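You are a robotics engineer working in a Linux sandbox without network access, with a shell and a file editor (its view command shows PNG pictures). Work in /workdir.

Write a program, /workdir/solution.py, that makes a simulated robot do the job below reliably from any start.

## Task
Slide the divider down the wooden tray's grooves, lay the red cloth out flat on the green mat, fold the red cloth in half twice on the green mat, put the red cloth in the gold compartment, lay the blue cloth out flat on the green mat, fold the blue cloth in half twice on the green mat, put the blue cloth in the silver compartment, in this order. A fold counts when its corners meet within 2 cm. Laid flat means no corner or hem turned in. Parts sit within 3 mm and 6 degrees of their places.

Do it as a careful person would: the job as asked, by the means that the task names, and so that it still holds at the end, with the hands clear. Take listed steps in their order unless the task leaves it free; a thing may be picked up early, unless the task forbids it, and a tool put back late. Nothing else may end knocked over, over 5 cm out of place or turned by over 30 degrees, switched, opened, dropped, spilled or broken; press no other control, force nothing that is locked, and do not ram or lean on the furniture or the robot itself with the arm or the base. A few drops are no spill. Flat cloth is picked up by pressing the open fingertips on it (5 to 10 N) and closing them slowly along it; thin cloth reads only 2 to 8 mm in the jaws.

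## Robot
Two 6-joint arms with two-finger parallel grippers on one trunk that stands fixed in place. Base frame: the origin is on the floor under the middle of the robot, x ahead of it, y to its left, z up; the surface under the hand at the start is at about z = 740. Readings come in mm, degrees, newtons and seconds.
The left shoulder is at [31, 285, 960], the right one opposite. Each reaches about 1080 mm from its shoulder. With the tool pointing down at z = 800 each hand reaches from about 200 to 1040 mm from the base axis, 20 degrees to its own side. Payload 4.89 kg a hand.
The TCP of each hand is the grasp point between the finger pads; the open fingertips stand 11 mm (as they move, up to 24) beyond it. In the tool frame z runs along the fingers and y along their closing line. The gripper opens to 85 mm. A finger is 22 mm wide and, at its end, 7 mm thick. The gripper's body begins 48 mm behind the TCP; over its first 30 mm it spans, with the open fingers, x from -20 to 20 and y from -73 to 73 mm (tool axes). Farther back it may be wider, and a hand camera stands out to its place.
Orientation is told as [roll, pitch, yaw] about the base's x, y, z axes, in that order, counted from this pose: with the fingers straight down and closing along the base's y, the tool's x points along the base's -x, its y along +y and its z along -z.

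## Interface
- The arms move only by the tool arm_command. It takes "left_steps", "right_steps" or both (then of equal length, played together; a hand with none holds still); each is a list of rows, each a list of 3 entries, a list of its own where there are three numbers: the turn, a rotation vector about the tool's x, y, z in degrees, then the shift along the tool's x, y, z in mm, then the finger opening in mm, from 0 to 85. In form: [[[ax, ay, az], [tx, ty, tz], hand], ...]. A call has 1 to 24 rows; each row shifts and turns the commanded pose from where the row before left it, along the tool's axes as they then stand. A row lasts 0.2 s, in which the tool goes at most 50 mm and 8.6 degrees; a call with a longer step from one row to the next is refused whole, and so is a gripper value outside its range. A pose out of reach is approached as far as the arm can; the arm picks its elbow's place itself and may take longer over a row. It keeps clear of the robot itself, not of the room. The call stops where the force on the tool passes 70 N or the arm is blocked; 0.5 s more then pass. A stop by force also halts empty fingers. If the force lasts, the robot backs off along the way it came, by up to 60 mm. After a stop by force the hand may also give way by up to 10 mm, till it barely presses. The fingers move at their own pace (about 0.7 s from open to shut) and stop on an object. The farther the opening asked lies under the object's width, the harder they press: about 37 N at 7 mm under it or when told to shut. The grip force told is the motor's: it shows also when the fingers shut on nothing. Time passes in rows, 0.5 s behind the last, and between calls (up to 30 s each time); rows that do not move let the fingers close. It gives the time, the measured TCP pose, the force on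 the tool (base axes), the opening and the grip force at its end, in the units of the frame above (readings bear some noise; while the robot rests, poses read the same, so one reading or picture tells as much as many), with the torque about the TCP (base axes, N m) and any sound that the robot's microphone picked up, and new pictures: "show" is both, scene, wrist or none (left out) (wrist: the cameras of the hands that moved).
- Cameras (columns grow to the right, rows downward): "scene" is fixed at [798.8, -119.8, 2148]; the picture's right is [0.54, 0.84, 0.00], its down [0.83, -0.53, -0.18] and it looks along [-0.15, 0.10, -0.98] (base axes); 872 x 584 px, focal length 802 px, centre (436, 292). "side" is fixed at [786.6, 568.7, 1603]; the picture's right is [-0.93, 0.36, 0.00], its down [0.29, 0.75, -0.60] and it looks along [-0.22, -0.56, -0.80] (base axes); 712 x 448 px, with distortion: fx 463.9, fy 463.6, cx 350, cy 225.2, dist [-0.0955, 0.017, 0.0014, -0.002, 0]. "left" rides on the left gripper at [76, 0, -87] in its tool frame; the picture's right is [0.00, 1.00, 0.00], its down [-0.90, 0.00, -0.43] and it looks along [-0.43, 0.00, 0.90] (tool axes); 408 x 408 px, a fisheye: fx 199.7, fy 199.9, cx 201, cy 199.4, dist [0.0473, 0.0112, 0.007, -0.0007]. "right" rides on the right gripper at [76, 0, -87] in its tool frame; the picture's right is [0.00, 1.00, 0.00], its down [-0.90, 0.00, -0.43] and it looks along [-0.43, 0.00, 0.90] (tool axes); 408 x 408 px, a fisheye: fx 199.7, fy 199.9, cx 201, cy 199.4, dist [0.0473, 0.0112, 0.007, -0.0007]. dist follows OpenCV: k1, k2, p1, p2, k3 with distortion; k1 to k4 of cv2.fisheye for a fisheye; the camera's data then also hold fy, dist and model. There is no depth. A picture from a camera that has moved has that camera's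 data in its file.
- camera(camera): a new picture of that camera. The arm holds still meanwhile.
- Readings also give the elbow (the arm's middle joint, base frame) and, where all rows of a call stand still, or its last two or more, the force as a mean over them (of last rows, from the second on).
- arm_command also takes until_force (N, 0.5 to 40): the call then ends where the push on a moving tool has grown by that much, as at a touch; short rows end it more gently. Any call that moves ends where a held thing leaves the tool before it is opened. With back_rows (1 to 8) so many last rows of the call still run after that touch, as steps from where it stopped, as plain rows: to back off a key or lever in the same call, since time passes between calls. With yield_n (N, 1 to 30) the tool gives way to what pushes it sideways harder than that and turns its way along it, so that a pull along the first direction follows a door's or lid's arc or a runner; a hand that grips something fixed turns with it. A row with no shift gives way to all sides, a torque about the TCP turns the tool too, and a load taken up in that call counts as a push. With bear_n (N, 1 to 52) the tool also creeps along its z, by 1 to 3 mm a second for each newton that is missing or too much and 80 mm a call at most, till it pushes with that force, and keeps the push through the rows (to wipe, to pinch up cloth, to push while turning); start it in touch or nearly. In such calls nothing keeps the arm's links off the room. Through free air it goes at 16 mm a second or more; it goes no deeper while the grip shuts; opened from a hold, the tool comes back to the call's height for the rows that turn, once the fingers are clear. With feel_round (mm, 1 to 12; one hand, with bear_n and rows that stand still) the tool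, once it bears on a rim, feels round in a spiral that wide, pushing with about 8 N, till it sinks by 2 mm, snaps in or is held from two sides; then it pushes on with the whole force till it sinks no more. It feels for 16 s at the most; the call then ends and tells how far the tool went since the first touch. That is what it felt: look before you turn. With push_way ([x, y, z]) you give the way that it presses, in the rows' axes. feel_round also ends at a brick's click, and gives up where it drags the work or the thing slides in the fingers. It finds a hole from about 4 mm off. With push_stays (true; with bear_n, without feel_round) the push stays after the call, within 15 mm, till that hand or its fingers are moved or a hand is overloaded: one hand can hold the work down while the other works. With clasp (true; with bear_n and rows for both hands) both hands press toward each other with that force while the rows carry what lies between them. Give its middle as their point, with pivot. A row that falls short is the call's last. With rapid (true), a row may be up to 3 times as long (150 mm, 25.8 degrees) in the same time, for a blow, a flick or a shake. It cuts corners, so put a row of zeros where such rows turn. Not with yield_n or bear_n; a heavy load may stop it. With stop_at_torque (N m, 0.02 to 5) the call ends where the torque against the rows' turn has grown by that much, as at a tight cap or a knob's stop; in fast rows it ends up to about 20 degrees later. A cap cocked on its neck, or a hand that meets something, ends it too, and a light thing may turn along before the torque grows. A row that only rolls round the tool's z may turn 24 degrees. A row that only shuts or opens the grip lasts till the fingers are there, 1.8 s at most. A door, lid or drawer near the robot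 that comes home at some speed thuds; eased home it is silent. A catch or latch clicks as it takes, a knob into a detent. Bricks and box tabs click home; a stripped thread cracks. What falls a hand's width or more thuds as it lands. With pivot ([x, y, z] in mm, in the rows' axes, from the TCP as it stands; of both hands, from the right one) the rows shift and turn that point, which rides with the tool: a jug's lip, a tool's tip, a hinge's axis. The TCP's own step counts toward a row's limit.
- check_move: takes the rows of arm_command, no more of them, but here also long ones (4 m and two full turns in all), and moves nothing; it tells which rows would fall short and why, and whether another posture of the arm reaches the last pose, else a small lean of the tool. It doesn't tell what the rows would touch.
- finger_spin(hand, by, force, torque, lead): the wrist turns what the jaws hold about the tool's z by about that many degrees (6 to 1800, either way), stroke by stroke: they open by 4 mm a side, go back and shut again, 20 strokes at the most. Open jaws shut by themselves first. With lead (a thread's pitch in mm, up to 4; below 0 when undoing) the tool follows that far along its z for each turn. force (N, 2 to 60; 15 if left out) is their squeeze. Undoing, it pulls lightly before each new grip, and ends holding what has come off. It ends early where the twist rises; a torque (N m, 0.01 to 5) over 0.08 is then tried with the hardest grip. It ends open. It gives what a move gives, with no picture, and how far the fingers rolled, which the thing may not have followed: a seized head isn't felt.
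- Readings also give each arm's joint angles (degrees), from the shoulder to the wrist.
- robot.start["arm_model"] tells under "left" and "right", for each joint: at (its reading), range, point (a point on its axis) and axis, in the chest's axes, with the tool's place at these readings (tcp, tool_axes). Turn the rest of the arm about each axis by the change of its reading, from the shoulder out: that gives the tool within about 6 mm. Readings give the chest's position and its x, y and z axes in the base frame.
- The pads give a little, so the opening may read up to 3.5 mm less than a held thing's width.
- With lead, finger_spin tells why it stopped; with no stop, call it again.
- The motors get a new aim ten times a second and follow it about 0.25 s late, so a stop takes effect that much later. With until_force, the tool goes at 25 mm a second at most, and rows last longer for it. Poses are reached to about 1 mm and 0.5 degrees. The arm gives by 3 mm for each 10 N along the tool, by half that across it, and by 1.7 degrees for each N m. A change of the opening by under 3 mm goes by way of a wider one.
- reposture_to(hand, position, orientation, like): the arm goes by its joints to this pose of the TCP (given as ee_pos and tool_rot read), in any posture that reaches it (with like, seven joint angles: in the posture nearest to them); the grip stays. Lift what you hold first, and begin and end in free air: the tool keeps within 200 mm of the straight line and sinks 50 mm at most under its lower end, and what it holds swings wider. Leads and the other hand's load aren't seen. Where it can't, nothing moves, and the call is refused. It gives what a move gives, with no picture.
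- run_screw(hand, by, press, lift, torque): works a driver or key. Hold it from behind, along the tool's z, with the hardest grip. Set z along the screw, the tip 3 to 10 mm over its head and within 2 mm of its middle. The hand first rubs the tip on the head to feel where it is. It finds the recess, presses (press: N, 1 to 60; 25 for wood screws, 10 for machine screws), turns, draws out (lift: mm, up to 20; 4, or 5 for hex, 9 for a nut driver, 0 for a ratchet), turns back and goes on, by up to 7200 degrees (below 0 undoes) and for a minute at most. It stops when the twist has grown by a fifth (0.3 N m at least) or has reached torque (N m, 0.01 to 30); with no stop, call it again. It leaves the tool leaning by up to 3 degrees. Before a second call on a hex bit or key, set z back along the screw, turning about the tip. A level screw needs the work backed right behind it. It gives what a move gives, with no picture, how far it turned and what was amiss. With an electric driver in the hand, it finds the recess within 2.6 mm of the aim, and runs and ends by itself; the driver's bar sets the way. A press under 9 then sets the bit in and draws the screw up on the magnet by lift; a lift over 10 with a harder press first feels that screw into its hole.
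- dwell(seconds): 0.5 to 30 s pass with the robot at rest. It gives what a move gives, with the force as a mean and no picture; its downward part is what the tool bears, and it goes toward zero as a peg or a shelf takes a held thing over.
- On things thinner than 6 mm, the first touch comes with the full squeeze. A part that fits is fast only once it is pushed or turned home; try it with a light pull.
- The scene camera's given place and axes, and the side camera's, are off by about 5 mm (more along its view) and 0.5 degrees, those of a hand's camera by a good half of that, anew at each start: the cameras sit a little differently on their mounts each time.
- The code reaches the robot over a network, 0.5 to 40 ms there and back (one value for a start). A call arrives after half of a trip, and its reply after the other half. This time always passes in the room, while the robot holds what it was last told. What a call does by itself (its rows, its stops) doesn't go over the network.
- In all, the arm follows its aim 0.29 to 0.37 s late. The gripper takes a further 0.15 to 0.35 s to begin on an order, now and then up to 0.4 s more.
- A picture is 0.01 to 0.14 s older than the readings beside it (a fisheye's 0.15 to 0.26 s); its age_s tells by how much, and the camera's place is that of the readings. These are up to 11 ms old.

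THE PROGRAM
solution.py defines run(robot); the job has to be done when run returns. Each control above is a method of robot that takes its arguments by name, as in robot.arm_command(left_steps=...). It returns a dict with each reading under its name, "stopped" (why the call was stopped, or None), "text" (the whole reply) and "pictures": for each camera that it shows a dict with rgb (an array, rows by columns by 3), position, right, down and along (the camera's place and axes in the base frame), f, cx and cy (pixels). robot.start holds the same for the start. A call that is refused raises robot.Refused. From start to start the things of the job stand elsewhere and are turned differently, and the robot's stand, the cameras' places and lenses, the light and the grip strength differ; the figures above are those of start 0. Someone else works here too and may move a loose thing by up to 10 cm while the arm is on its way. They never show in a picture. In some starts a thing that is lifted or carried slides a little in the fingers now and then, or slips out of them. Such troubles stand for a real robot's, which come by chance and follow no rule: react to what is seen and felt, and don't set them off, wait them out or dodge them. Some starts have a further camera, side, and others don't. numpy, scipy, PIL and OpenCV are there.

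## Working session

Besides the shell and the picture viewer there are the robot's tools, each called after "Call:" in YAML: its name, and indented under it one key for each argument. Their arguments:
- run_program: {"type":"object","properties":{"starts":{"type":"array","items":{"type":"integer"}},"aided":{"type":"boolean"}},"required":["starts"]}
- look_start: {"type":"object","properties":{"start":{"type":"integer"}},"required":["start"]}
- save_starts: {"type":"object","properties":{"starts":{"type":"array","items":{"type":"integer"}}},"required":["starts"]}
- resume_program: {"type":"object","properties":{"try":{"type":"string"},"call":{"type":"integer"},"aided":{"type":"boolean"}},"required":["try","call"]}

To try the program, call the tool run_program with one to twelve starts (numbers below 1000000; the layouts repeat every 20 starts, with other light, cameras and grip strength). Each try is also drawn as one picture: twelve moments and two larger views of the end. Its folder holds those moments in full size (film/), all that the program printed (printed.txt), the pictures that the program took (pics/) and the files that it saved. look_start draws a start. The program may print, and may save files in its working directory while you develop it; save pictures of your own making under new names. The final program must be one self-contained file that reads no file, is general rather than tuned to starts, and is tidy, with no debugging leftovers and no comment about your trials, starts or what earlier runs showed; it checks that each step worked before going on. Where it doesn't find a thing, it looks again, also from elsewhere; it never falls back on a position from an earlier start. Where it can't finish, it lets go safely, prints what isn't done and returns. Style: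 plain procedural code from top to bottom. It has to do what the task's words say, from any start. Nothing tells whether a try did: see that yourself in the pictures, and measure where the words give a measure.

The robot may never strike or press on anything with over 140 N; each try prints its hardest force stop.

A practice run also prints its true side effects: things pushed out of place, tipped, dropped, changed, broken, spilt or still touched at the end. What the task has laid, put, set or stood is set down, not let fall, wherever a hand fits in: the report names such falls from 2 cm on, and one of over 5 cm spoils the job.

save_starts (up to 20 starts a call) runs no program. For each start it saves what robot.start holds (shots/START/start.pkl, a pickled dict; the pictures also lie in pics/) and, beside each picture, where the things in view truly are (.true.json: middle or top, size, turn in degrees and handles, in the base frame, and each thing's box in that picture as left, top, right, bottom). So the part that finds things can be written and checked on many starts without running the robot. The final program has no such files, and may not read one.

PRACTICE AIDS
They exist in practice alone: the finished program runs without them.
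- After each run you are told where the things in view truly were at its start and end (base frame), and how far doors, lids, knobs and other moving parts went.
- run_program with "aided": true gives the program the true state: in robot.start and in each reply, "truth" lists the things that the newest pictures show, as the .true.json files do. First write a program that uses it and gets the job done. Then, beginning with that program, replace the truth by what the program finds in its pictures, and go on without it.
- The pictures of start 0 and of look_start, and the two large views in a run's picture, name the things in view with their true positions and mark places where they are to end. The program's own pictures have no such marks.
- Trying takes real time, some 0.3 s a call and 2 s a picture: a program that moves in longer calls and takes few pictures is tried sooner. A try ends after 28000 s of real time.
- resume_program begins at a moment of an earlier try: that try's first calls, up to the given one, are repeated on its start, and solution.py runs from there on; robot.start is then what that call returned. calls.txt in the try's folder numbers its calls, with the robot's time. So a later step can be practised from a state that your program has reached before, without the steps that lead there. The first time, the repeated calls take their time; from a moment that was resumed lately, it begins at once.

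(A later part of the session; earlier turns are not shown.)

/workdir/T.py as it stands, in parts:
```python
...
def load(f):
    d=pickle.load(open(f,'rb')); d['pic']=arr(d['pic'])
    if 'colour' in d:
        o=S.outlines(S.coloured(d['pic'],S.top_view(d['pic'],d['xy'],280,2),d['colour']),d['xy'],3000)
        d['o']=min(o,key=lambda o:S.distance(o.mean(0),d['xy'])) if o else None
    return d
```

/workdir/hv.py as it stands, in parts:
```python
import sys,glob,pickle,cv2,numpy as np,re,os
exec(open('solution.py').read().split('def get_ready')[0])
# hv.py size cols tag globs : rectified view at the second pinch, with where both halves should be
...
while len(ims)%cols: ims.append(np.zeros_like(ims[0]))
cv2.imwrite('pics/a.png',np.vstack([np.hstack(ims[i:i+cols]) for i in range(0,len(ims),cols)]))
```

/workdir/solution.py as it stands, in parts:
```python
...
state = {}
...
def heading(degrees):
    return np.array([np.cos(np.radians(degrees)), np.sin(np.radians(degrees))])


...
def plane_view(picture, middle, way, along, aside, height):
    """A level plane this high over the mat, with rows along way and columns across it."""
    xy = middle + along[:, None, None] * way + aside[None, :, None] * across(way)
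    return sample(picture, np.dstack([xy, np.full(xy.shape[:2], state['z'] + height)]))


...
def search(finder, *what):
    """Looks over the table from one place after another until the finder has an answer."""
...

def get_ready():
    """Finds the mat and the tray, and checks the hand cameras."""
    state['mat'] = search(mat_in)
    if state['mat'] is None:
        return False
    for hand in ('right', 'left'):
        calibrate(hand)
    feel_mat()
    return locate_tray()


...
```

```bash
cd /workdir; cat > sw.py <<'EOF'
import sys,glob,pickle,cv2,numpy as np,re,os
exec(open('solution.py').read().split('def get_ready')[0])
# sw.py size globs : packet before stowing, further saved pictures, packet in the tray
size=int(sys.argv[1]); cells=[]; state['z']=741
def log(*a): pass
def raw(f,half=90,cy=185):
    im=pickle.load(open(f,'rb'))['pic']['rgb'][cy-half:cy+half,201-half:201+half,::-1]
    return cv2.resize((255*(im/255.)**0.65).astype(np.uint8),(size,size),interpolation=cv2.INTER_CUBIC)
def top(a,h):
    v=pickle.load(open(a,'rb')); s=np.linspace(-92,92,size)
    im=np.clip(plane_view(v['pic'],v['xy'],heading(0),s,s,h),0,255); return (255*(im/255.)**0.8)[:,:,::-1].astype(np.uint8).copy()
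for g in sys.argv[2:]:
 for d in sorted(glob.glob('runs/'+g),key=lambda d:int(d.split('start')[1])):
    S=sorted(glob.glob(d+'/s*.pkl'),key=lambda f:int(re.search(r'/s(\d+)',f)[1])); R=[f for f in S if 'raised' in f]; D=[f for f in S if 'lowered' in f]
    V=sorted(glob.glob(d+'/v*.pkl'),key=lambda f:int(re.search(r'/v(\d+)',f)[1])); T=[pickle.load(open(f,'rb'))['tag'] for f in V]; A=[i for i,t in enumerate(T) if t=='stowed' and T[i-1]=='again']
    for j,a in enumerate(A):
        r=np.hstack([top(V[a-1],8)]+[raw(X[j]) for X in (R,D) if X and j<len(X)]+[top(V[a],12)]); cv2.putText(r,'%s.%s:%d'%(d[6:8],d.split('start')[1],a+1),(2,14),0,0.5,(0,255,255),1); cells.append(r)
w=max(c.shape[1] for c in cells); cells=[np.pad(c,((0,0),(0,w-c.shape[1]),(0,0))) for c in cells]
n=max(1,1900//w)
while len(cells)%n: cells.append(np.zeros_like(cells[0]))
cv2.imwrite('pics/a.png',np.vstack([np.hstack(cells[i:i+n]) for i in range(0,len(cells),n)]))
EOF
python3 sw.py 300 025_start7 025_start11 025_start10 025_start3 026_start17 026_start19 025_start0 025_start9 026_start21 026_start16 025_start8; sed -n '/ again /,/ stowed /p' runs/025_start11/log.txt | cut -c1-230
```

```text
 236.7 LOOK 10 again area 16336.3 box [138.8, 125.8] mid [621.5, 11.5] top 765.0
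 236.7 MEASURES 123.3 132.9 stray [1.1, 3.0, 5.5, 2.1] blunt [3.0, 0.8, 7.6, 3.2] askew 1.7 sides [125.9, 124.9, 139.8, 122.1]
 240.8 move 15 real 3 | l e[0, 0, -3] p[716.9, 83.7, 799.4] r[0, -28, -135] f[0, 0, 0] o84.9 g0 | r e[-1, 0, -7] p[519.0, -420.3, 992.6] r[0, 0, 45] f[0, 0, 0] o85.4 g0
 241.7 move 1 real 1 | l e[0, 0, -3] p[716.7, 83.7, 828.5] r[0, -28, -135] f[0, 0, 1] o84.9 g0
 244.2 move 9 real 3 | l e[-1, 0, -5] p[613.0, 281.9, 885.8] r[0, 0, -90] f[0, 0, 0] o84.9 g0 | r e[-1, 0, -7] p[518.9, -420.3, 992.7] r[0, 0, 45] f[0, 0, 0] o85.4 g0
 244.2 TRAY [613.3, 332.0] -0.053 [346.8, 175.0]
 244.2 VARIANT opening3 34
 247.5 move 12 real 2 | l e[0, 0, -4] p[569.6, 64.7, 807.6] r[3, -6, -93] f[0, 0, 0] o34.5 g0 | r e[-1, 1, -5] p[562.8, -35.5, 807.3] r[-3, -16, 88] f[0, -1, 0] o33.9 g0
 248.6 move 2 real 3 | l e[0, 0, 0] p[569.2, 64.8, 771.1] r[3, -6, -93] f[1, 0, 0] o34.5 g0 | r e[1, -1, 0] p[565.2, -37.0, 771.6] r[-3, -16, 88] f[-1, 0, 1] o33.9 g0
 249.7 move 2 real 5 | l e[0, -1, -4] p[569.4, 64.0, 766.8] r[3, -6, -93] f[0, 0, 3] o34.5 g0 | r e[1, 1, -4] p[565.4, -35.3, 767.7] r[-3, -16, 88] f[-1, 0, 5] o33.9 g0
 250.8 move 2 real 5 | l e[0, 0, 0] p[569.6, 64.0, 766.6] r[3, -6, -93] f[-1, 1, 7] o35.0 g1 | r e[0, 0, 0] p[565.4, -35.2, 767.6] r[-3, -16, 88] f[0, -2, 8] o34.4 g0
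 250.8 MOMENT [[[0.09, -0.04, 0.03], [-1.2, 0.7, 6.8]], [[-0.11, 0.13, 0.07], [-0.1, -2.4, 8.4]]]
 253.1 move 8 real 17 | l e[-1, 0, 2] p[585.9, 62.0, 769.1] r[3, -6, -93] f[-2, -1, 9] o8.0 g11 | r e[-1, 1, 1] p[581.3, -35.9, 768.7] r[-3, -16, 88] f[-3, 2, 10] o6.7 g6
 255.3 move 4 real 13 | l e[0, 0, -3] p[586.0, 62.0, 769.4] r[3, -6, -93] f[-1, -1, 2] o2.1 g30 | r e[0, 0, -3] p[581.3, -36.4, 768.8] r[-3, -16, 88] f[0, 1, 4] o5.9 g4
 257.5 move 2 real 13 | r e[0, 0, -2] p[580.9, -36.3, 769.2] r[-3, -16, 88] f[0, 0, 1] o5.9 g0
 259.0 move 2 real 8 | r e[0, 0, -3] p[580.9, -36.2, 769.1] r[-3, -16, 88] f[0, 0, 1] o2.4 g30
 259.0 SQUEEZE 4.5 [[5.9, 3.7]] [[2.4, 30.0]]
 259.0 PINCH [2.1, 2.4] [30, 30]
 260.2 move 3 real 9 | l e[1, 1, -3] p[602.5, 61.9, 803.8] r[3, -6, -93] f[0, -2, 0] o2.1 g30 | r e[1, 0, -3] p[597.5, -39.0, 804.5] r[-3, -16, 88] f[0, 3, 0] o2.4 g29
 262.6 move 8 real 17 | l e[0, 0, -3] p[640.9, 57.4, 934.7] r[3, -6, -93] f[0, -3, 1] o2.1 g30 | r e[1, 0, -4] p[636.5, -43.9, 935.1] r[-3, -16, 88] f[2, 4, 0] o2.4 g30
 265.9 move 13 real 20 | l e[0, 1, -4] p[547.4, 381.3, 931.0] r[27, -6, -93] f[0, -3, 0] o2.1 g30 | r e[0, 0, -3] p[547.7, 279.3, 932.3] r[-28, -14, 97] f[1, 4, 0] o2.4 g30
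 268.0 move 7 real 10 | l e[0, 0, -4] p[615.7, 380.4, 913.9] r[31, -5, -93] f[0, -1, 0] o2.1 g30 | r e[0, 0, -3] p[616.0, 279.8, 915.8] r[-32, -14, 98] f[0, 1, 0] o2.4 g30
 271.7 move 15 real 22 | l e[0, 0, 0] p[487.4, 380.7, 782.8] r[7, -6, -91] f[0, -4, 1] o2.1 g30 | r e[0, 0, -1] p[487.4, 279.4, 782.8] r[-7, -16, 92] f[1, 4, 0] o2.4 g30
 274.4 move 10 real 9 | l e[-1, 2, 0] p[465.3, 382.0, 882.3] r[7, -6, -91] f[-1, -1, 1] o23.9 g0 | r e[0, 0, 0] p[465.6, 279.2, 883.2] r[-7, -16, 92] f[0, 0, 1] o23.8 g0
 278.5 move 17 real 3 | l e[0, 1, 0] p[582.9, 333.1, 880.8] r[0, 0, 0] f[0, -1, 0] o84.7 g0 | r e[-2, 0, 0] p[518.1, -420.3, 999.5] r[0, 0, 45] f[0, 0, 1] o23.8 g0
 278.5 LOOK 11 stowed area 16513.3 box [140.8, 135.4] mid [535.2, 332.9] top 767.0
```

View /workdir/pics/a.png

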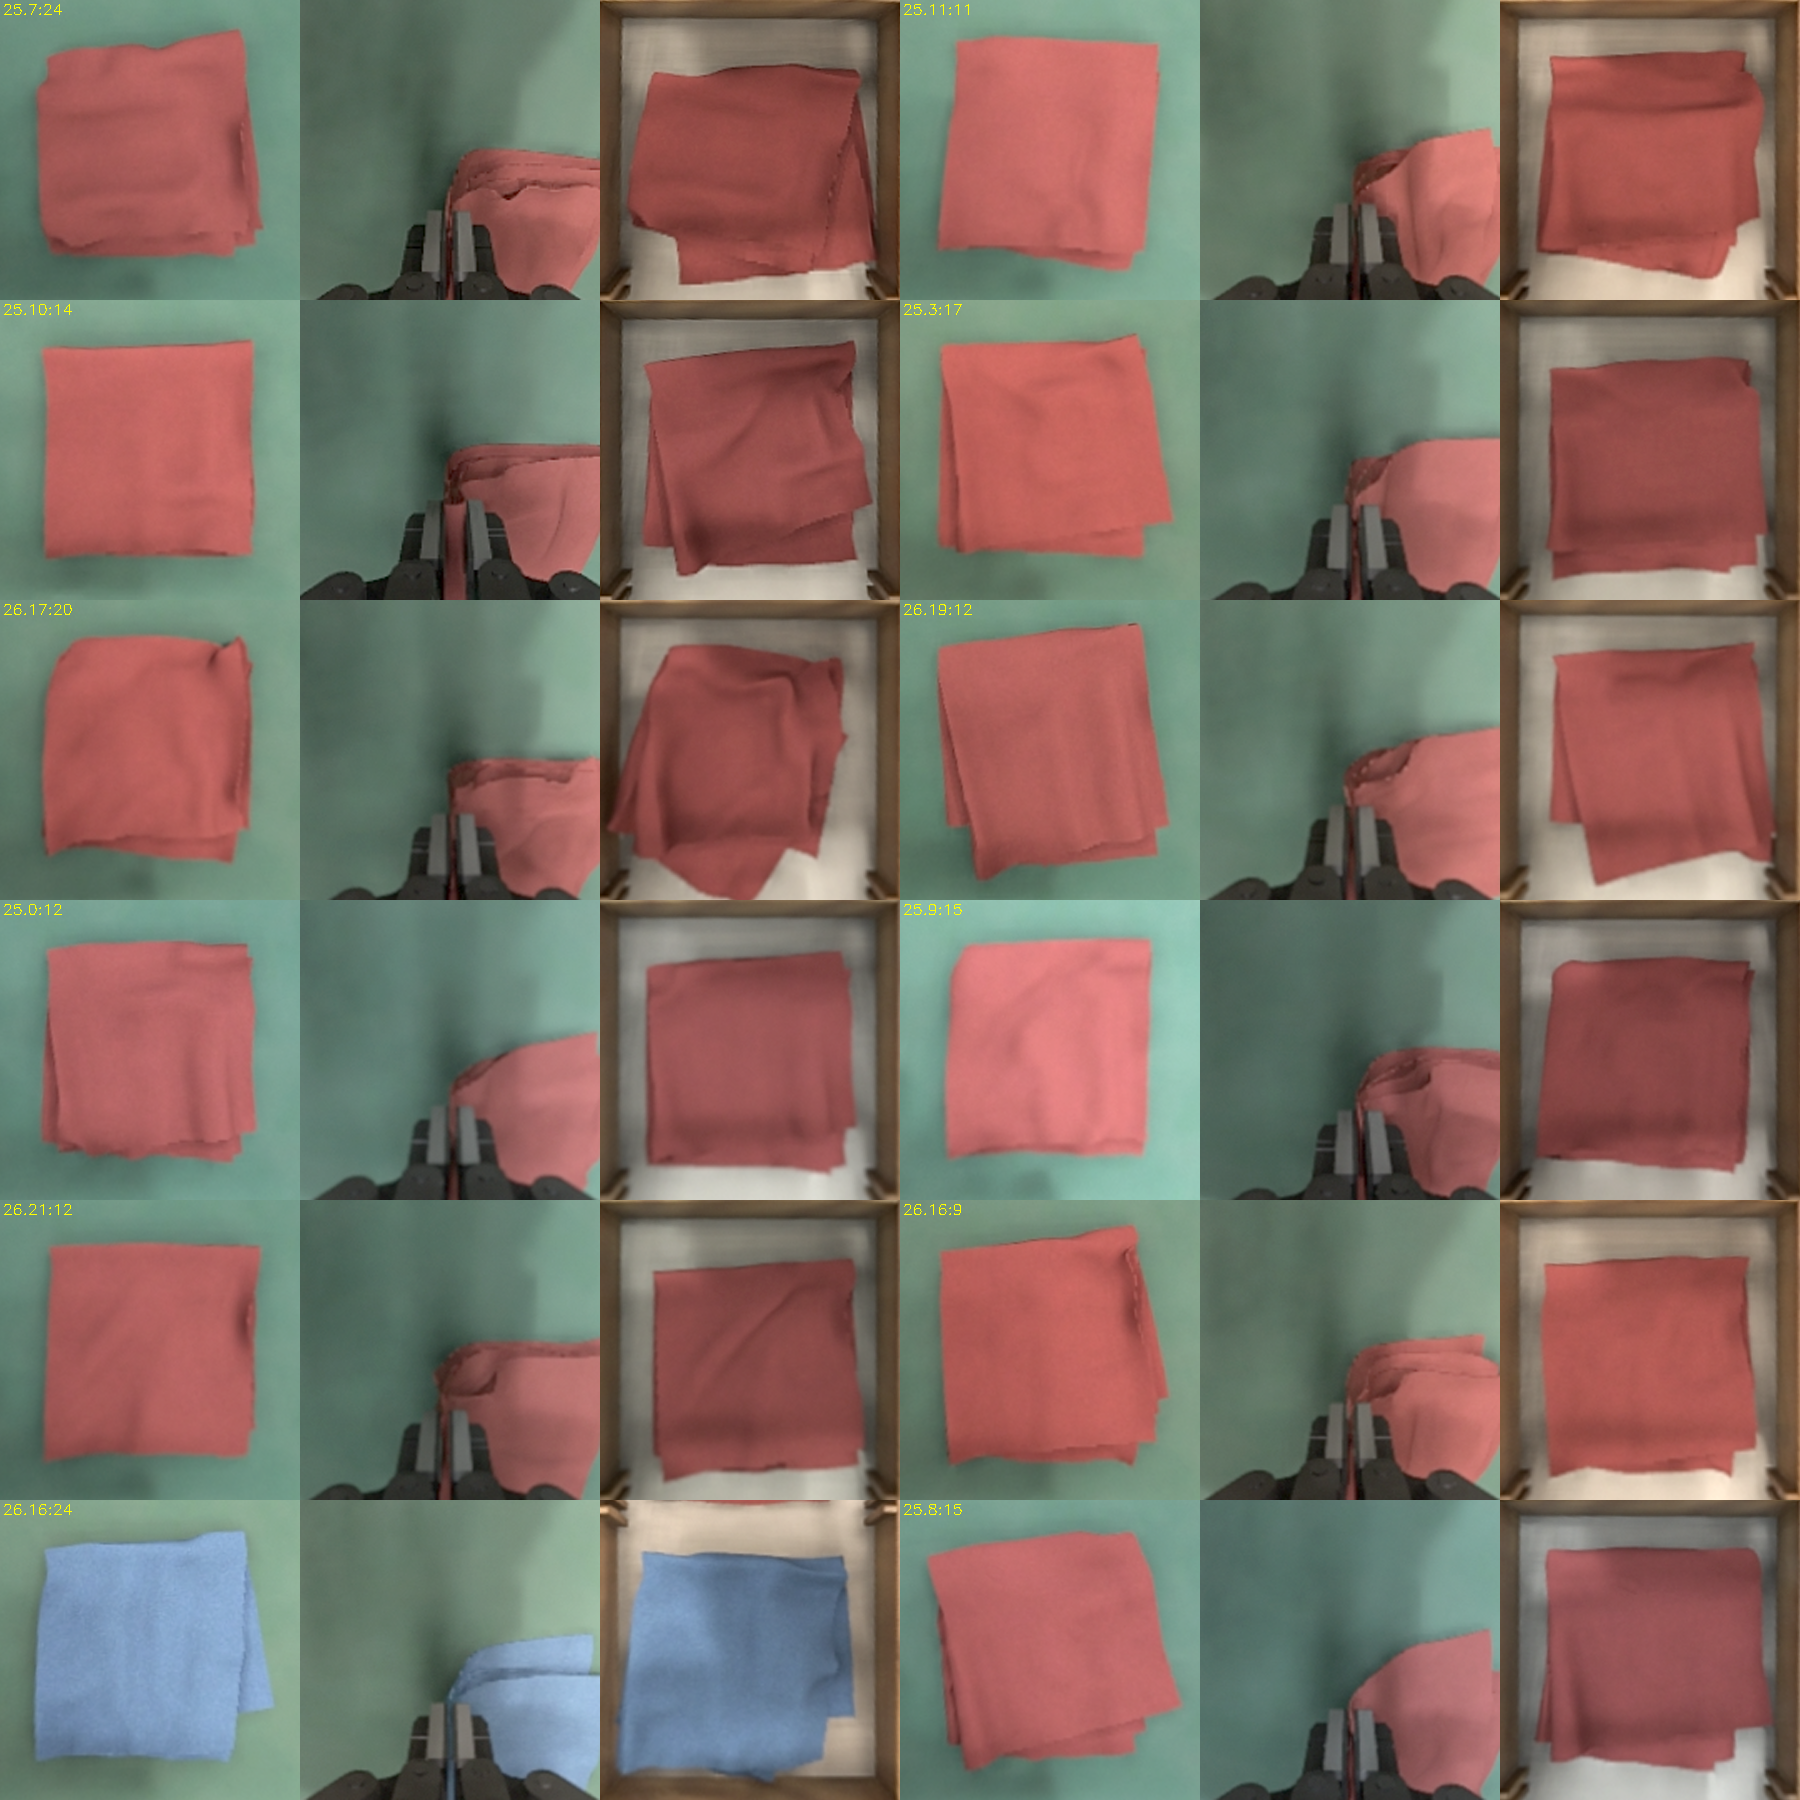

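```bash
cd /workdir; ls; wc -l src/*.py; cat build.sh; cat src/dbg.py; cat src/e15.py; cat src/z_run.py
```

```text
T.py
__pycache__
big.py
br.py
build.sh
ce.py
cr.py
cu.py
dev
dims.py
ed.py
f2.py
fl.py
fo.py
gg.py
gp.py
gs.py
hv.py
hz.py
li.py
ls.py
lv.py
lw.py
mo.py
mock.py
mont.py
ms.py
nc.py
no.py
op.py
pc.py
pics
pk.py
pl.py
pp.py
pr.py
pv.py
pz.py
qv.py
reach.py
runs
seg.py
shots
sl.py
solution.py
sq.py
src
st.py
start0
summ.py
sw.py
tb.py
tg.py
tr.py
vm.py
   361 src/a_base.py
   354 src/a_base_019.py
   746 src/b_cloth.py
   488 src/b_cloth_012.py
   558 src/b_cloth_013.py
   606 src/b_cloth_014.py
   548 src/b_cloth_015.py
   544 src/b_cloth_015pre.py
   556 src/b_cloth_016.py
   596 src/b_cloth_019.py
   628 src/b_cloth_020.py
   639 src/b_cloth_021.py
   662 src/b_cloth_023.py
   723 src/b_cloth_024.py
   733 src/b_cloth_025.py
   389 src/c_tray.py
   276 src/c_tray_015.py
   375 src/c_tray_019.py
    45 src/dbg.py
    19 src/e10.py
    28 src/e13.py
    29 src/e15.py
    24 src/e17.py
    33 src/e9.py
    20 src/e_t.py
    29 src/z_run.py
 10009 total
#!/bin/bash
cd /workdir/src && cat a_base.py dbg.py "$@" > ../solution.py && python3 -m py_compile ../solution.py && echo built
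IDS = {(530.2, 182.0): 0, (530.0, 182.6): 1, (558.9, 203.3): 2, (680.9, 247.4): 3, (683.3, 234.6): 4, (526.0, 194.1): 5, (579.3, 181.5): 6, (397.5, 591.0): 7, (559.1, 234.7): 8, (583.7, 130.8): 9, (514.0, 223.3): 10, (542.5, 141.5): 11}  #dbg
def which(robot):  #dbg
    p = robot.start['left_ee_pos']  #dbg
    return IDS[min(IDS, key=lambda k: abs(k[0] - p[0]) + abs(k[1] - p[1]))]  #dbg
def truth(name):  #dbg
    return next((t for t in state['truth'] if t['name'] == name), None)  #dbg
def keep(picture, xy, colour, outline, tag, marks=()):  #dbg
    n = state['n'] = state.get('n', 0) + 1  #dbg
    t = truth(colour + ' cloth')  #dbg
    pickle.dump(dict(pic=picture, xy=xy, colour=colour, truth=t, tag=tag), open('v%02d.pkl' % n, 'wb'))  #dbg
    im = top_view(picture, xy, 280, 2)[:, :, ::-1].astype(np.uint8).copy()  #dbg
    for q in marks:  #dbg
        cv2.circle(im, tuple(int(v) for v in (q - xy + 280)[::-1]), 6, (0, 255, 255), 1)  #dbg
    cv2.putText(im, '%s %s' % (tag, '%.0f' % (t['top_z'] - 741) if t else ''), (100, 92), 0, 1.0, (0, 255, 255), 2)  #dbg
    cv2.imwrite('v%02d.png' % n, im)  #dbg
    log('LOOK', n, tag, *(['area', area(outline), 'box', np.array(bounding_box(outline)[2:]), 'mid', bounding_box(outline)[0]] if outline is not None else []), *(['top', t['top_z']] if t else []))  #dbg
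def film(hands, tag):  #dbg
    for h in hands:  #dbg
        pic = snap(h)  #dbg
        im = cv2.resize(pic['rgb'][140:270, 136:266, ::-1], (200, 200), interpolation=cv2.INTER_CUBIC)  #dbg
        im = (255 * (im / 255.0) ** 0.7).astype(np.uint8)  #dbg
        cv2.putText(im, '%s %s %.1f' % (h[0], tag, opening_of(h)), (2, 12), 0, 0.45, (0, 255, 255), 1)  #dbg
        n = state['c'] = state.get('c', 0) + 1  #dbg
        cv2.imwrite('c%02d_%s_%s.png' % (n, tag, h), im)  #dbg
def short(x):  #dbg
    if isinstance(x, (tuple, list)): return [short(y) for y in x]  #dbg
    return np.round(x, 3 if np.abs(x).max() <= 1 else 1).tolist() if isinstance(x, (np.ndarray, float, np.floating)) else x  #dbg
def save(picture, tag):  #dbg
    n = state['s'] = state.get('s', 0) + 1  #dbg
    pickle.dump(dict(pic=picture, z=state['z'], truth=state['truth']), open('s%02d_%s.pkl' % (n, tag), 'wb'))  #dbg
def variant(name, *choices):  #dbg
    if 'rng' not in state: state['rng'] = np.random.default_rng(int(abs(sum(state['robot'].start['left_ee_pos']) + sum(state['robot'].start['right_ee_pos'])) * 1000))  #dbg
    c = choices[state['rng'].integers(len(choices))]  #dbg
    log('VARIANT', name, c)  #dbg
    return c  #dbg
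def budget():  #dbg
    if state['reply']['clock'] > BUDGET: raise RuntimeError('budget')  #dbg
BUDGET = 450  #dbg
def closeup(xy, direction, lean, height, tag, off=22):  #dbg
    axes = tilted(across(heading(direction)), lean) @ down(direction - 180)  #dbg
    pose = tip_pose(xy + heading(direction) * off, height, axes, 85)  #dbg
    move({'left': [(pose[0] + [0, 0, 25], axes, 85), pose], 'right': [parked('right')] * 2}, rest=2)  #dbg
    n = state['q'] = state.get('q', 0) + 1  #dbg
    pickle.dump(dict(pic=snap('left'), xy=xy, direction=direction, lean=lean, look=state['n'], z=state['z']), open('q%03d_%s.pkl' % (n, tag), 'wb'))  #dbg
    move({'left': [shifted('left', z=30)]})  #dbg


def get_ready():
    """Finds the mat and the tray, and checks the hand cameras."""
    state['mat'] = search(mat_in)
    if state['mat'] is None:
        return False
    for hand in ('right', 'left'):
        calibrate(hand)
    feel_mat()
    return locate_tray()


def run(robot):
    begin(robot)
    steps = [('finding the mat and the tray', get_ready, ()),
             ('sliding the divider down its grooves', lambda: fit_divider() or True, ()),
             ('folding the red cloth and putting it in the gold compartment', pack, ('red', -1)),
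             ('folding the blue cloth and putting it in the silver compartment', pack, ('blue', 1))]
    try:
        while steps and steps[0][1](*steps[0][2]):
            steps.pop(0)
    except robot.Refused as refusal:
        print('The robot refused a move:', refusal)
    except Exception:  #dbg
        log(traceback.format_exc())  #dbg
    let_go()
    for name, _, _ in steps:
        print('Not done:', name)


def get_ready():
    """Finds the mat and the tray, and checks the hand cameras."""
    state['mat'] = search(mat_in)
    if state['mat'] is None:
        return False
    for hand in ('right', 'left'):
        calibrate(hand)
    feel_mat()
    return locate_tray()


def run(robot):
    begin(robot)
    steps = [('finding the mat and the tray', get_ready, ()),
             ('sliding the divider down its grooves', fit_divider, ()),
             ('folding the red cloth and putting it in the gold compartment', pack, ('red', -1)),
             ('folding the blue cloth and putting it in the silver compartment', pack, ('blue', 1))]
    try:
        while steps and steps[0][1](*steps[0][2]):
            steps.pop(0)
    except robot.Refused as refusal:
        print('The robot refused a move:', refusal)
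    except Exception:  #dbg
        log(traceback.format_exc())  #dbg
    let_go()
    for name, _, _ in steps:
        print('Not done:', name)
```

```bash
cd /workdir; cp src/b_cloth.py src/b_cloth_026.py; cat src/a_base.py
```

```text
import re

import cv2
import numpy as np
from scipy.ndimage import gaussian_filter, gaussian_filter1d
from scipy.spatial.transform import Rotation
import time, pickle, traceback  #dbg

HANDS = ('left', 'right')
SIDE = {'left': 1, 'right': -1}
FINGERS_DOWN = np.diag([-1.0, 1.0, -1.0])
TIP = 25.0                      # fingertips beyond the TCP, fingers nearly shut
HALF_FINGER = 11.0
CAMERA_PLACE = np.array([76.0, 0.0, -87.0])
CAMERA_TILT = 25.5
TABLE = 740.0                   # until it has been felt
AHEAD = np.array([650.0, 0.0])

state = {}


def log(*a):  #dbg
    with open('log.txt', 'a') as f:  #dbg
        print('%6.1f' % state['reply']['clock'], *[short(x) for x in a], file=f)  #dbg


# ---------------------------------------------------------------- geometry

def unit(v):
    return np.asarray(v, float) / np.linalg.norm(v)


def across(v):
    return np.array([-v[1], v[0]])


def at(xy, z):
    return np.array([xy[0], xy[1], z], float)


def heading(degrees):
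    return np.array([np.cos(np.radians(degrees)), np.sin(np.radians(degrees))])


def angle_of(v):
    return np.degrees(np.arctan2(v[1], v[0]))


def wrap(degrees, period=360.0, middle=0.0):
    return (degrees - middle + period / 2) % period - period / 2 + middle


def distance(a, b):
    return float(np.linalg.norm(np.asarray(a) - np.asarray(b)))


def tilted(axis, degrees):
    """Turn about a level axis."""
    return Rotation.from_rotvec(np.radians(degrees) * at(axis, 0)).as_matrix()


def yawed(degrees):
    return Rotation.from_euler('z', degrees, degrees=True).as_matrix()


def turned(v, degrees):
    return yawed(degrees)[:2, :2] @ v


def down(yaw):
    """Tool axes with the fingers pointing down."""
    return yawed(yaw) @ FINGERS_DOWN


def fit_line(points):
    """A point, the direction and the largest deviation of the best line."""
    middle = points.mean(0)
    way = np.linalg.svd(points - middle, full_matrices=False)[2][0]
    if way @ (points[-1] - points[0]) < 0:
        way = -way
    return middle, way, np.abs((points - middle) @ across(way)).max()


def crossing(a, b):
    return a[0] + np.linalg.solve(np.c_[a[1], -b[1]], b[0] - a[0])[0] * a[1]


def area(outline):
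    x, y = outline.T
    return 0.5 * np.sum(x * np.roll(y, -1) - y * np.roll(x, -1))


def bounding_box(points):
    """Middle, direction of the long sides, length and width."""
    middle, (a, b), turn = cv2.minAreaRect(points.astype(np.float32))
    return np.array(middle), heading(turn if a >= b else turn + 90), max(a, b), min(a, b)


# ---------------------------------------------------------------- moving

def measured(hand):
    reply = state['reply']
    turn = Rotation.from_euler('xyz', reply[hand + '_tool_rot'], degrees=True).as_matrix()
    return np.array(reply[hand + '_ee_pos'], float), turn @ FINGERS_DOWN


def place_of(hand):
    return state['aim'][hand][0]


def axes_of(hand):
    return state['aim'][hand][1]


def opening_of(hand):
    return state['reply'][hand + '_opening']


def fill_in(hand, way):
    """A waypoint is (place, axes, opening); None keeps the value before it."""
    last = (*state['aim'][hand], state['grip'][hand])
    full = [last]
    for point in way:
        last = tuple(old if new is None else new for old, new in zip(last, point))
        full.append(last)
    return full


def rows_needed(a, b, step):
    turn = np.degrees(Rotation.from_matrix(a[1].T @ b[1]).magnitude())
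    return max(1, int(np.ceil(max(distance(a[0], b[0]) / step, turn / 8.4))))


def rows_between(a, b, count):
    axes = a[1]
    turn = Rotation.from_matrix(axes.T @ b[1]).as_rotvec() / count
    shift = (np.asarray(b[0], float) - a[0]) / count
    rows = []
    for _ in range(count):
        rows.append([np.degrees(turn).tolist(), (axes.T @ shift).tolist(), float(b[2])])
        axes = axes @ Rotation.from_rotvec(turn).as_matrix()
    return rows


def move(ways, step=48.0, rest=0, **options):
    """Takes the hands together through their waypoints and returns why it stopped, or None."""
    full = {h: fill_in(h, list(way) + [(None, None, None)] * rest) for h, way in ways.items()}
    rows, legs = {h: [] for h in ways}, []
    for leg in range(len(next(iter(full.values()))) - 1):
        count = max(rows_needed(way[leg], way[leg + 1], step) for way in full.values())
        legs += [leg] * count
        for h, way in full.items():
            rows[h] += rows_between(way[leg], way[leg + 1], count)
    t0 = time.time()  #dbg
    for first in range(0, len(legs), 24):
        reply = state['reply'] = state['robot'].arm_command(
            **{h + '_steps': r[first:first + 24] for h, r in rows.items()}, **options)
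        if reply['stopped'] or 'out of reach' in reply['text']:
            break
    if reply.get('truth'): state['truth'] = reply['truth']  #dbg
    extra = [l for l in reply['text'].splitlines() if not l.startswith(('left_', 'right_', 'chest', 'clock', 'left joints', 'right joints'))]  #dbg
    log('move', len(legs), 'real %.0f' % (time.time() - t0), *['| %s e%s p%s r%s f%s o%s g%s' % (h[0], np.round(measured(h)[0] - full[h][-1][0]).astype(int).tolist(), np.round(reply[h + '_ee_pos'], 1).tolist(), np.round(reply[h + '_tool_rot']).astype(int).tolist(), np.round(reply[h + '_wrist_force']).astype(int).tolist(), reply[h + '_opening'], round(reply[h + '_gripper_force'])) for h in ways], *(['EXTRA'] + extra if extra else []))  #dbg
    row = re.search(r'stopped in row (\d+)', reply['text'])
    leg = legs[min(first + int(row.group(1)), len(legs)) - 1] if row else legs[-1]
    for h, way in full.items():
        place, axes, state['grip'][h] = way[leg + 1]
        if reply['stopped'] or 'out of reach' in reply['text']:
            place, axes = measured(h)
        state['aim'][h] = (np.asarray(place, float), axes)
    if 'bear_n' in options:
        state['aim'] = {h: (measured(h)[0], axes_of(h)) for h in HANDS}
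    if reply['stopped'] and 'left the tool' in reply['text']:
        move({h: way[leg + 1:] for h, way in full.items()}, step, **options)
        return 'slipped'
    return reply['stopped'] or ('out of reach' if 'out of reach' in reply['text'] else None)


def settle(ways, **options):
    """A move through free air, after which the poses are counted from the measured ones."""
    stopped = move(ways, rest=1, **options)
    state['aim'].update({h: measured(h) for h in ways})
    return stopped


def shifted(hand, xy=(0, 0), z=0.0, opening=None):
    return place_of(hand) + at(xy, z), None, opening


def parked(hand):
    return [520.0, 420.0 * SIDE[hand], 1000.0], down(-45 * SIDE[hand]), None


def other(hand):
    return 'right' if hand == 'left' else 'left'


def let_go():
    """Sets down whatever the hands hold, opens them and takes them clear."""
    holding = [h for h in HANDS if state['grip'][h] == 0 and opening_of(h) > 0.8]
    if holding:
        move({h: [(at(place_of(h), state['z'] + TIP + 15), None, None)] for h in holding}, step=5, until_force=5)
        move({h: [(None, None, 20)] for h in holding}, rest=1)
    move({h: [(at(place_of(h), max(place_of(h)[2], state['z'] + 130)), None, None)] for h in HANDS})
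    move({h: [(None, None, 85), (None, None, 85), parked(h)] for h in HANDS})


# ---------------------------------------------------------------- pictures

def project(picture, points):
    d = np.asarray(points, float) - picture['position']
    x, y, z = d @ picture['right'], d @ picture['down'], d @ picture['along']
    if picture.get('model') == 'fisheye':
        r = np.maximum(np.hypot(x, y), 1e-9)
        t = np.arctan2(r, z)
        k = picture['dist']
        scale = t * (1 + k[0] * t**2 + k[1] * t**4 + k[2] * t**6 + k[3] * t**8) / r
    else:
        scale = 1 / z
    u = picture['cx'] + picture['f'] * x * scale
    v = picture['cy'] + picture.get('fy', picture['f']) * y * scale
    return np.stack([u, v], -1)


def sample(picture, points):
    """The picture's colours at a grid of points in the base frame."""
    uv = project(picture, points).astype(np.float32)
    return cv2.remap(picture['rgb'], uv[..., 0], uv[..., 1], cv2.INTER_CUBIC).astype(np.float32)


def plane_view(picture, middle, way, along, aside, height):
    """A level plane this high over the mat, with rows along way and columns across it."""
    xy = middle + along[:, None, None] * way + aside[None, :, None] * across(way)
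    return sample(picture, np.dstack([xy, np.full(xy.shape[:2], state['z'] + height)]))


def top_view(picture, middle, half, height):
    """1 mm a pixel, rows along x and columns along y."""
    steps = np.arange(-half, half + 1.0)
    return plane_view(picture, middle, heading(0), steps, steps, height)


def outlines(mask, middle, least):
    """Outlines of the patches in a top view, anticlockwise in steps of 1 mm."""
    mask = cv2.morphologyEx(mask.astype(np.uint8), cv2.MORPH_OPEN, np.ones((3, 3), np.uint8))
    found = []
    for contour in cv2.findContours(mask, cv2.RETR_EXTERNAL, cv2.CHAIN_APPROX_NONE)[0]:
        if cv2.contourArea(contour) < least:
            continue
        points = contour[:, 0, ::-1] - len(mask) // 2 + np.asarray(middle, float)
        points = gaussian_filter1d(points if area(points) > 0 else points[::-1], 1.2, axis=0, mode='wrap')
        points = np.vstack([points, points[:1]])
        run = np.r_[0, np.cumsum(np.linalg.norm(np.diff(points, axis=0), axis=1))]
        steps = np.arange(0, run[-1])
        found.append(np.c_[np.interp(steps, run, points[:, 0]), np.interp(steps, run, points[:, 1])])
    return found


def coloured(picture, view, colour):
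    """Where a view shows this colour."""
    r, g, b = cv2.split(cv2.GaussianBlur(view, (0, 0), 0.8) * picture['balance'])
    total = r + g + b + 25
    if colour == 'red':
        return (r - np.maximum(g, b) > 0.13 * total) & (g - b < 0.25 * (r - g))
    if colour == 'blue':
        return (b - g > 0.035 * total) & (b - r > 0.11 * total)
    if colour == 'dark wood':
        return (r - b > 0.05 * total) & (g - b > 0.11 * (r - b)) & (g - b < 0.41 * (r - b))
    if colour == 'green':
        return (g - b > 0.015 * total) & (g - r > 0.07 * total)
    return (r - b > np.maximum(0.06 * total, 11)) & (g - b > 0.25 * (r - g)) & (r - g > 0.015 * total)


def tool_frame(picture):
    sin, cos = np.sin(np.radians(CAMERA_TILT)), np.cos(np.radians(CAMERA_TILT))
    x = -cos * picture['down'] - sin * picture['along']
    z = -sin * picture['down'] + cos * picture['along']
    axes = np.column_stack([x, picture['right'], z])
    return picture['position'] - axes @ CAMERA_PLACE, axes


def white_balance(picture):
    """Gains that turn the pale parts of a wide view grey."""
    pixels = picture['rgb'].reshape(-1, 3).astype(np.float32)
    bright = pixels.max(1)
    pale = pixels[(bright > 80) & (bright < 250) & (bright - pixels.min(1) < 0.22 * bright)]
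    white = np.median(pale, 0) if len(pale) > 500 else np.ones(3)
    return (white.mean() / white).astype(np.float32)


def snap(camera):
    reply = state['robot'].camera(camera=camera)
    if reply.get('truth'): state['truth'] = reply['truth']  #dbg
    picture = dict(reply['pictures'][camera])
    for key in ('position', 'right', 'down', 'along'):
        picture[key] = np.array(picture[key], float)
    if camera not in state['balance'] or picture['position'][2] > state['z'] + 260:
        state['balance'][camera] = white_balance(picture)
    picture['balance'] = state['balance'][camera]
    if camera in state['mount']:
        picture['position'] += tool_frame(picture)[1] @ state['mount'][camera]
    return picture


def view_from(hand, xy, height, yaw=0.0):
    move({hand: [(at(xy, state['z'] + height), down(yaw), 85)], other(hand): [parked(other(hand))]}, rest=2)
    return snap(hand)


def search(finder, *what):
    """Looks over the table from one place after another until the finder has an answer."""
    for hand, y in (('left', 0), ('right', -200), ('left', 250), ('scene', 0)):
        if hand == 'scene':
            move({h: [parked(h)] for h in HANDS})
        picture = snap(hand) if hand == 'scene' else view_from(hand, AHEAD + [45, y], 350)
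        found = finder(picture, *what)
        save(picture, 'search_' + finder.__name__)  #dbg
        log('SEARCH', finder.__name__, hand, y, found if found is None or len(found) < 5 else found.mean(0))  #dbg
        if found is not None:
            return found
    return None


def mount_error(picture):
    """How far a hand camera sits off its given place, judged by where it sees the open fingertips."""
    place, axes = tool_frame(picture)
    steps = np.arange(-12, 12.1, 0.2)
    normals, offsets = [], []
    for sign in (1, -1):
        tip = np.array([9.1, sign * 46.0, 9.6])
        y, z = np.meshgrid(tip[1] + steps, tip[2] + steps)
        grey = sample(picture, place + np.stack([np.full_like(y, tip[0]), y, z], -1) @ axes.T)[..., 1]
        finger, ground = np.percentile(grey[:30], 15), np.median(grey[-10:])
        dark = grey < 0.4 * finger + 0.6 * ground
        wide = np.nonzero(dark.sum(1) > 17)[0]
        if ground < finger + 25 or not len(wide) or not 20 < wide.max() < len(steps) - 12:
            return None
        seen = tip + [0, steps[dark[wide.max() - 8]].mean(), steps[wide.max()]]
        ray = unit(seen - CAMERA_PLACE)
        normals.append(np.eye(3) - np.outer(ray, ray))
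        offsets.append(normals[-1] @ (tip - CAMERA_PLACE))
    error = np.linalg.lstsq(np.vstack(normals), np.concatenate(offsets), rcond=None)[0]
    return error if np.linalg.norm(error) < 10 else None


def calibrate(hand):
    """Holds the open fingers over the plain mat to find the hand camera's true place."""
    for yaw in (-45, -90, 0):
        error = mount_error(view_from(hand, state['mat'], 110, yaw * SIDE[hand]))
        log('MOUNT', hand, error)  #dbg
        if error is not None:
            state['mount'][hand] = error
            return


def begin(robot):
    state.update(robot=robot, reply=robot.start, z=TABLE, mount={}, balance={}, dice=np.random.default_rng(0))
    state['aim'] = {h: measured(h) for h in HANDS}
    state['grip'] = {h: 85.0 for h in HANDS}
    state['truth'] = robot.start.get('truth') or []  #dbg
```

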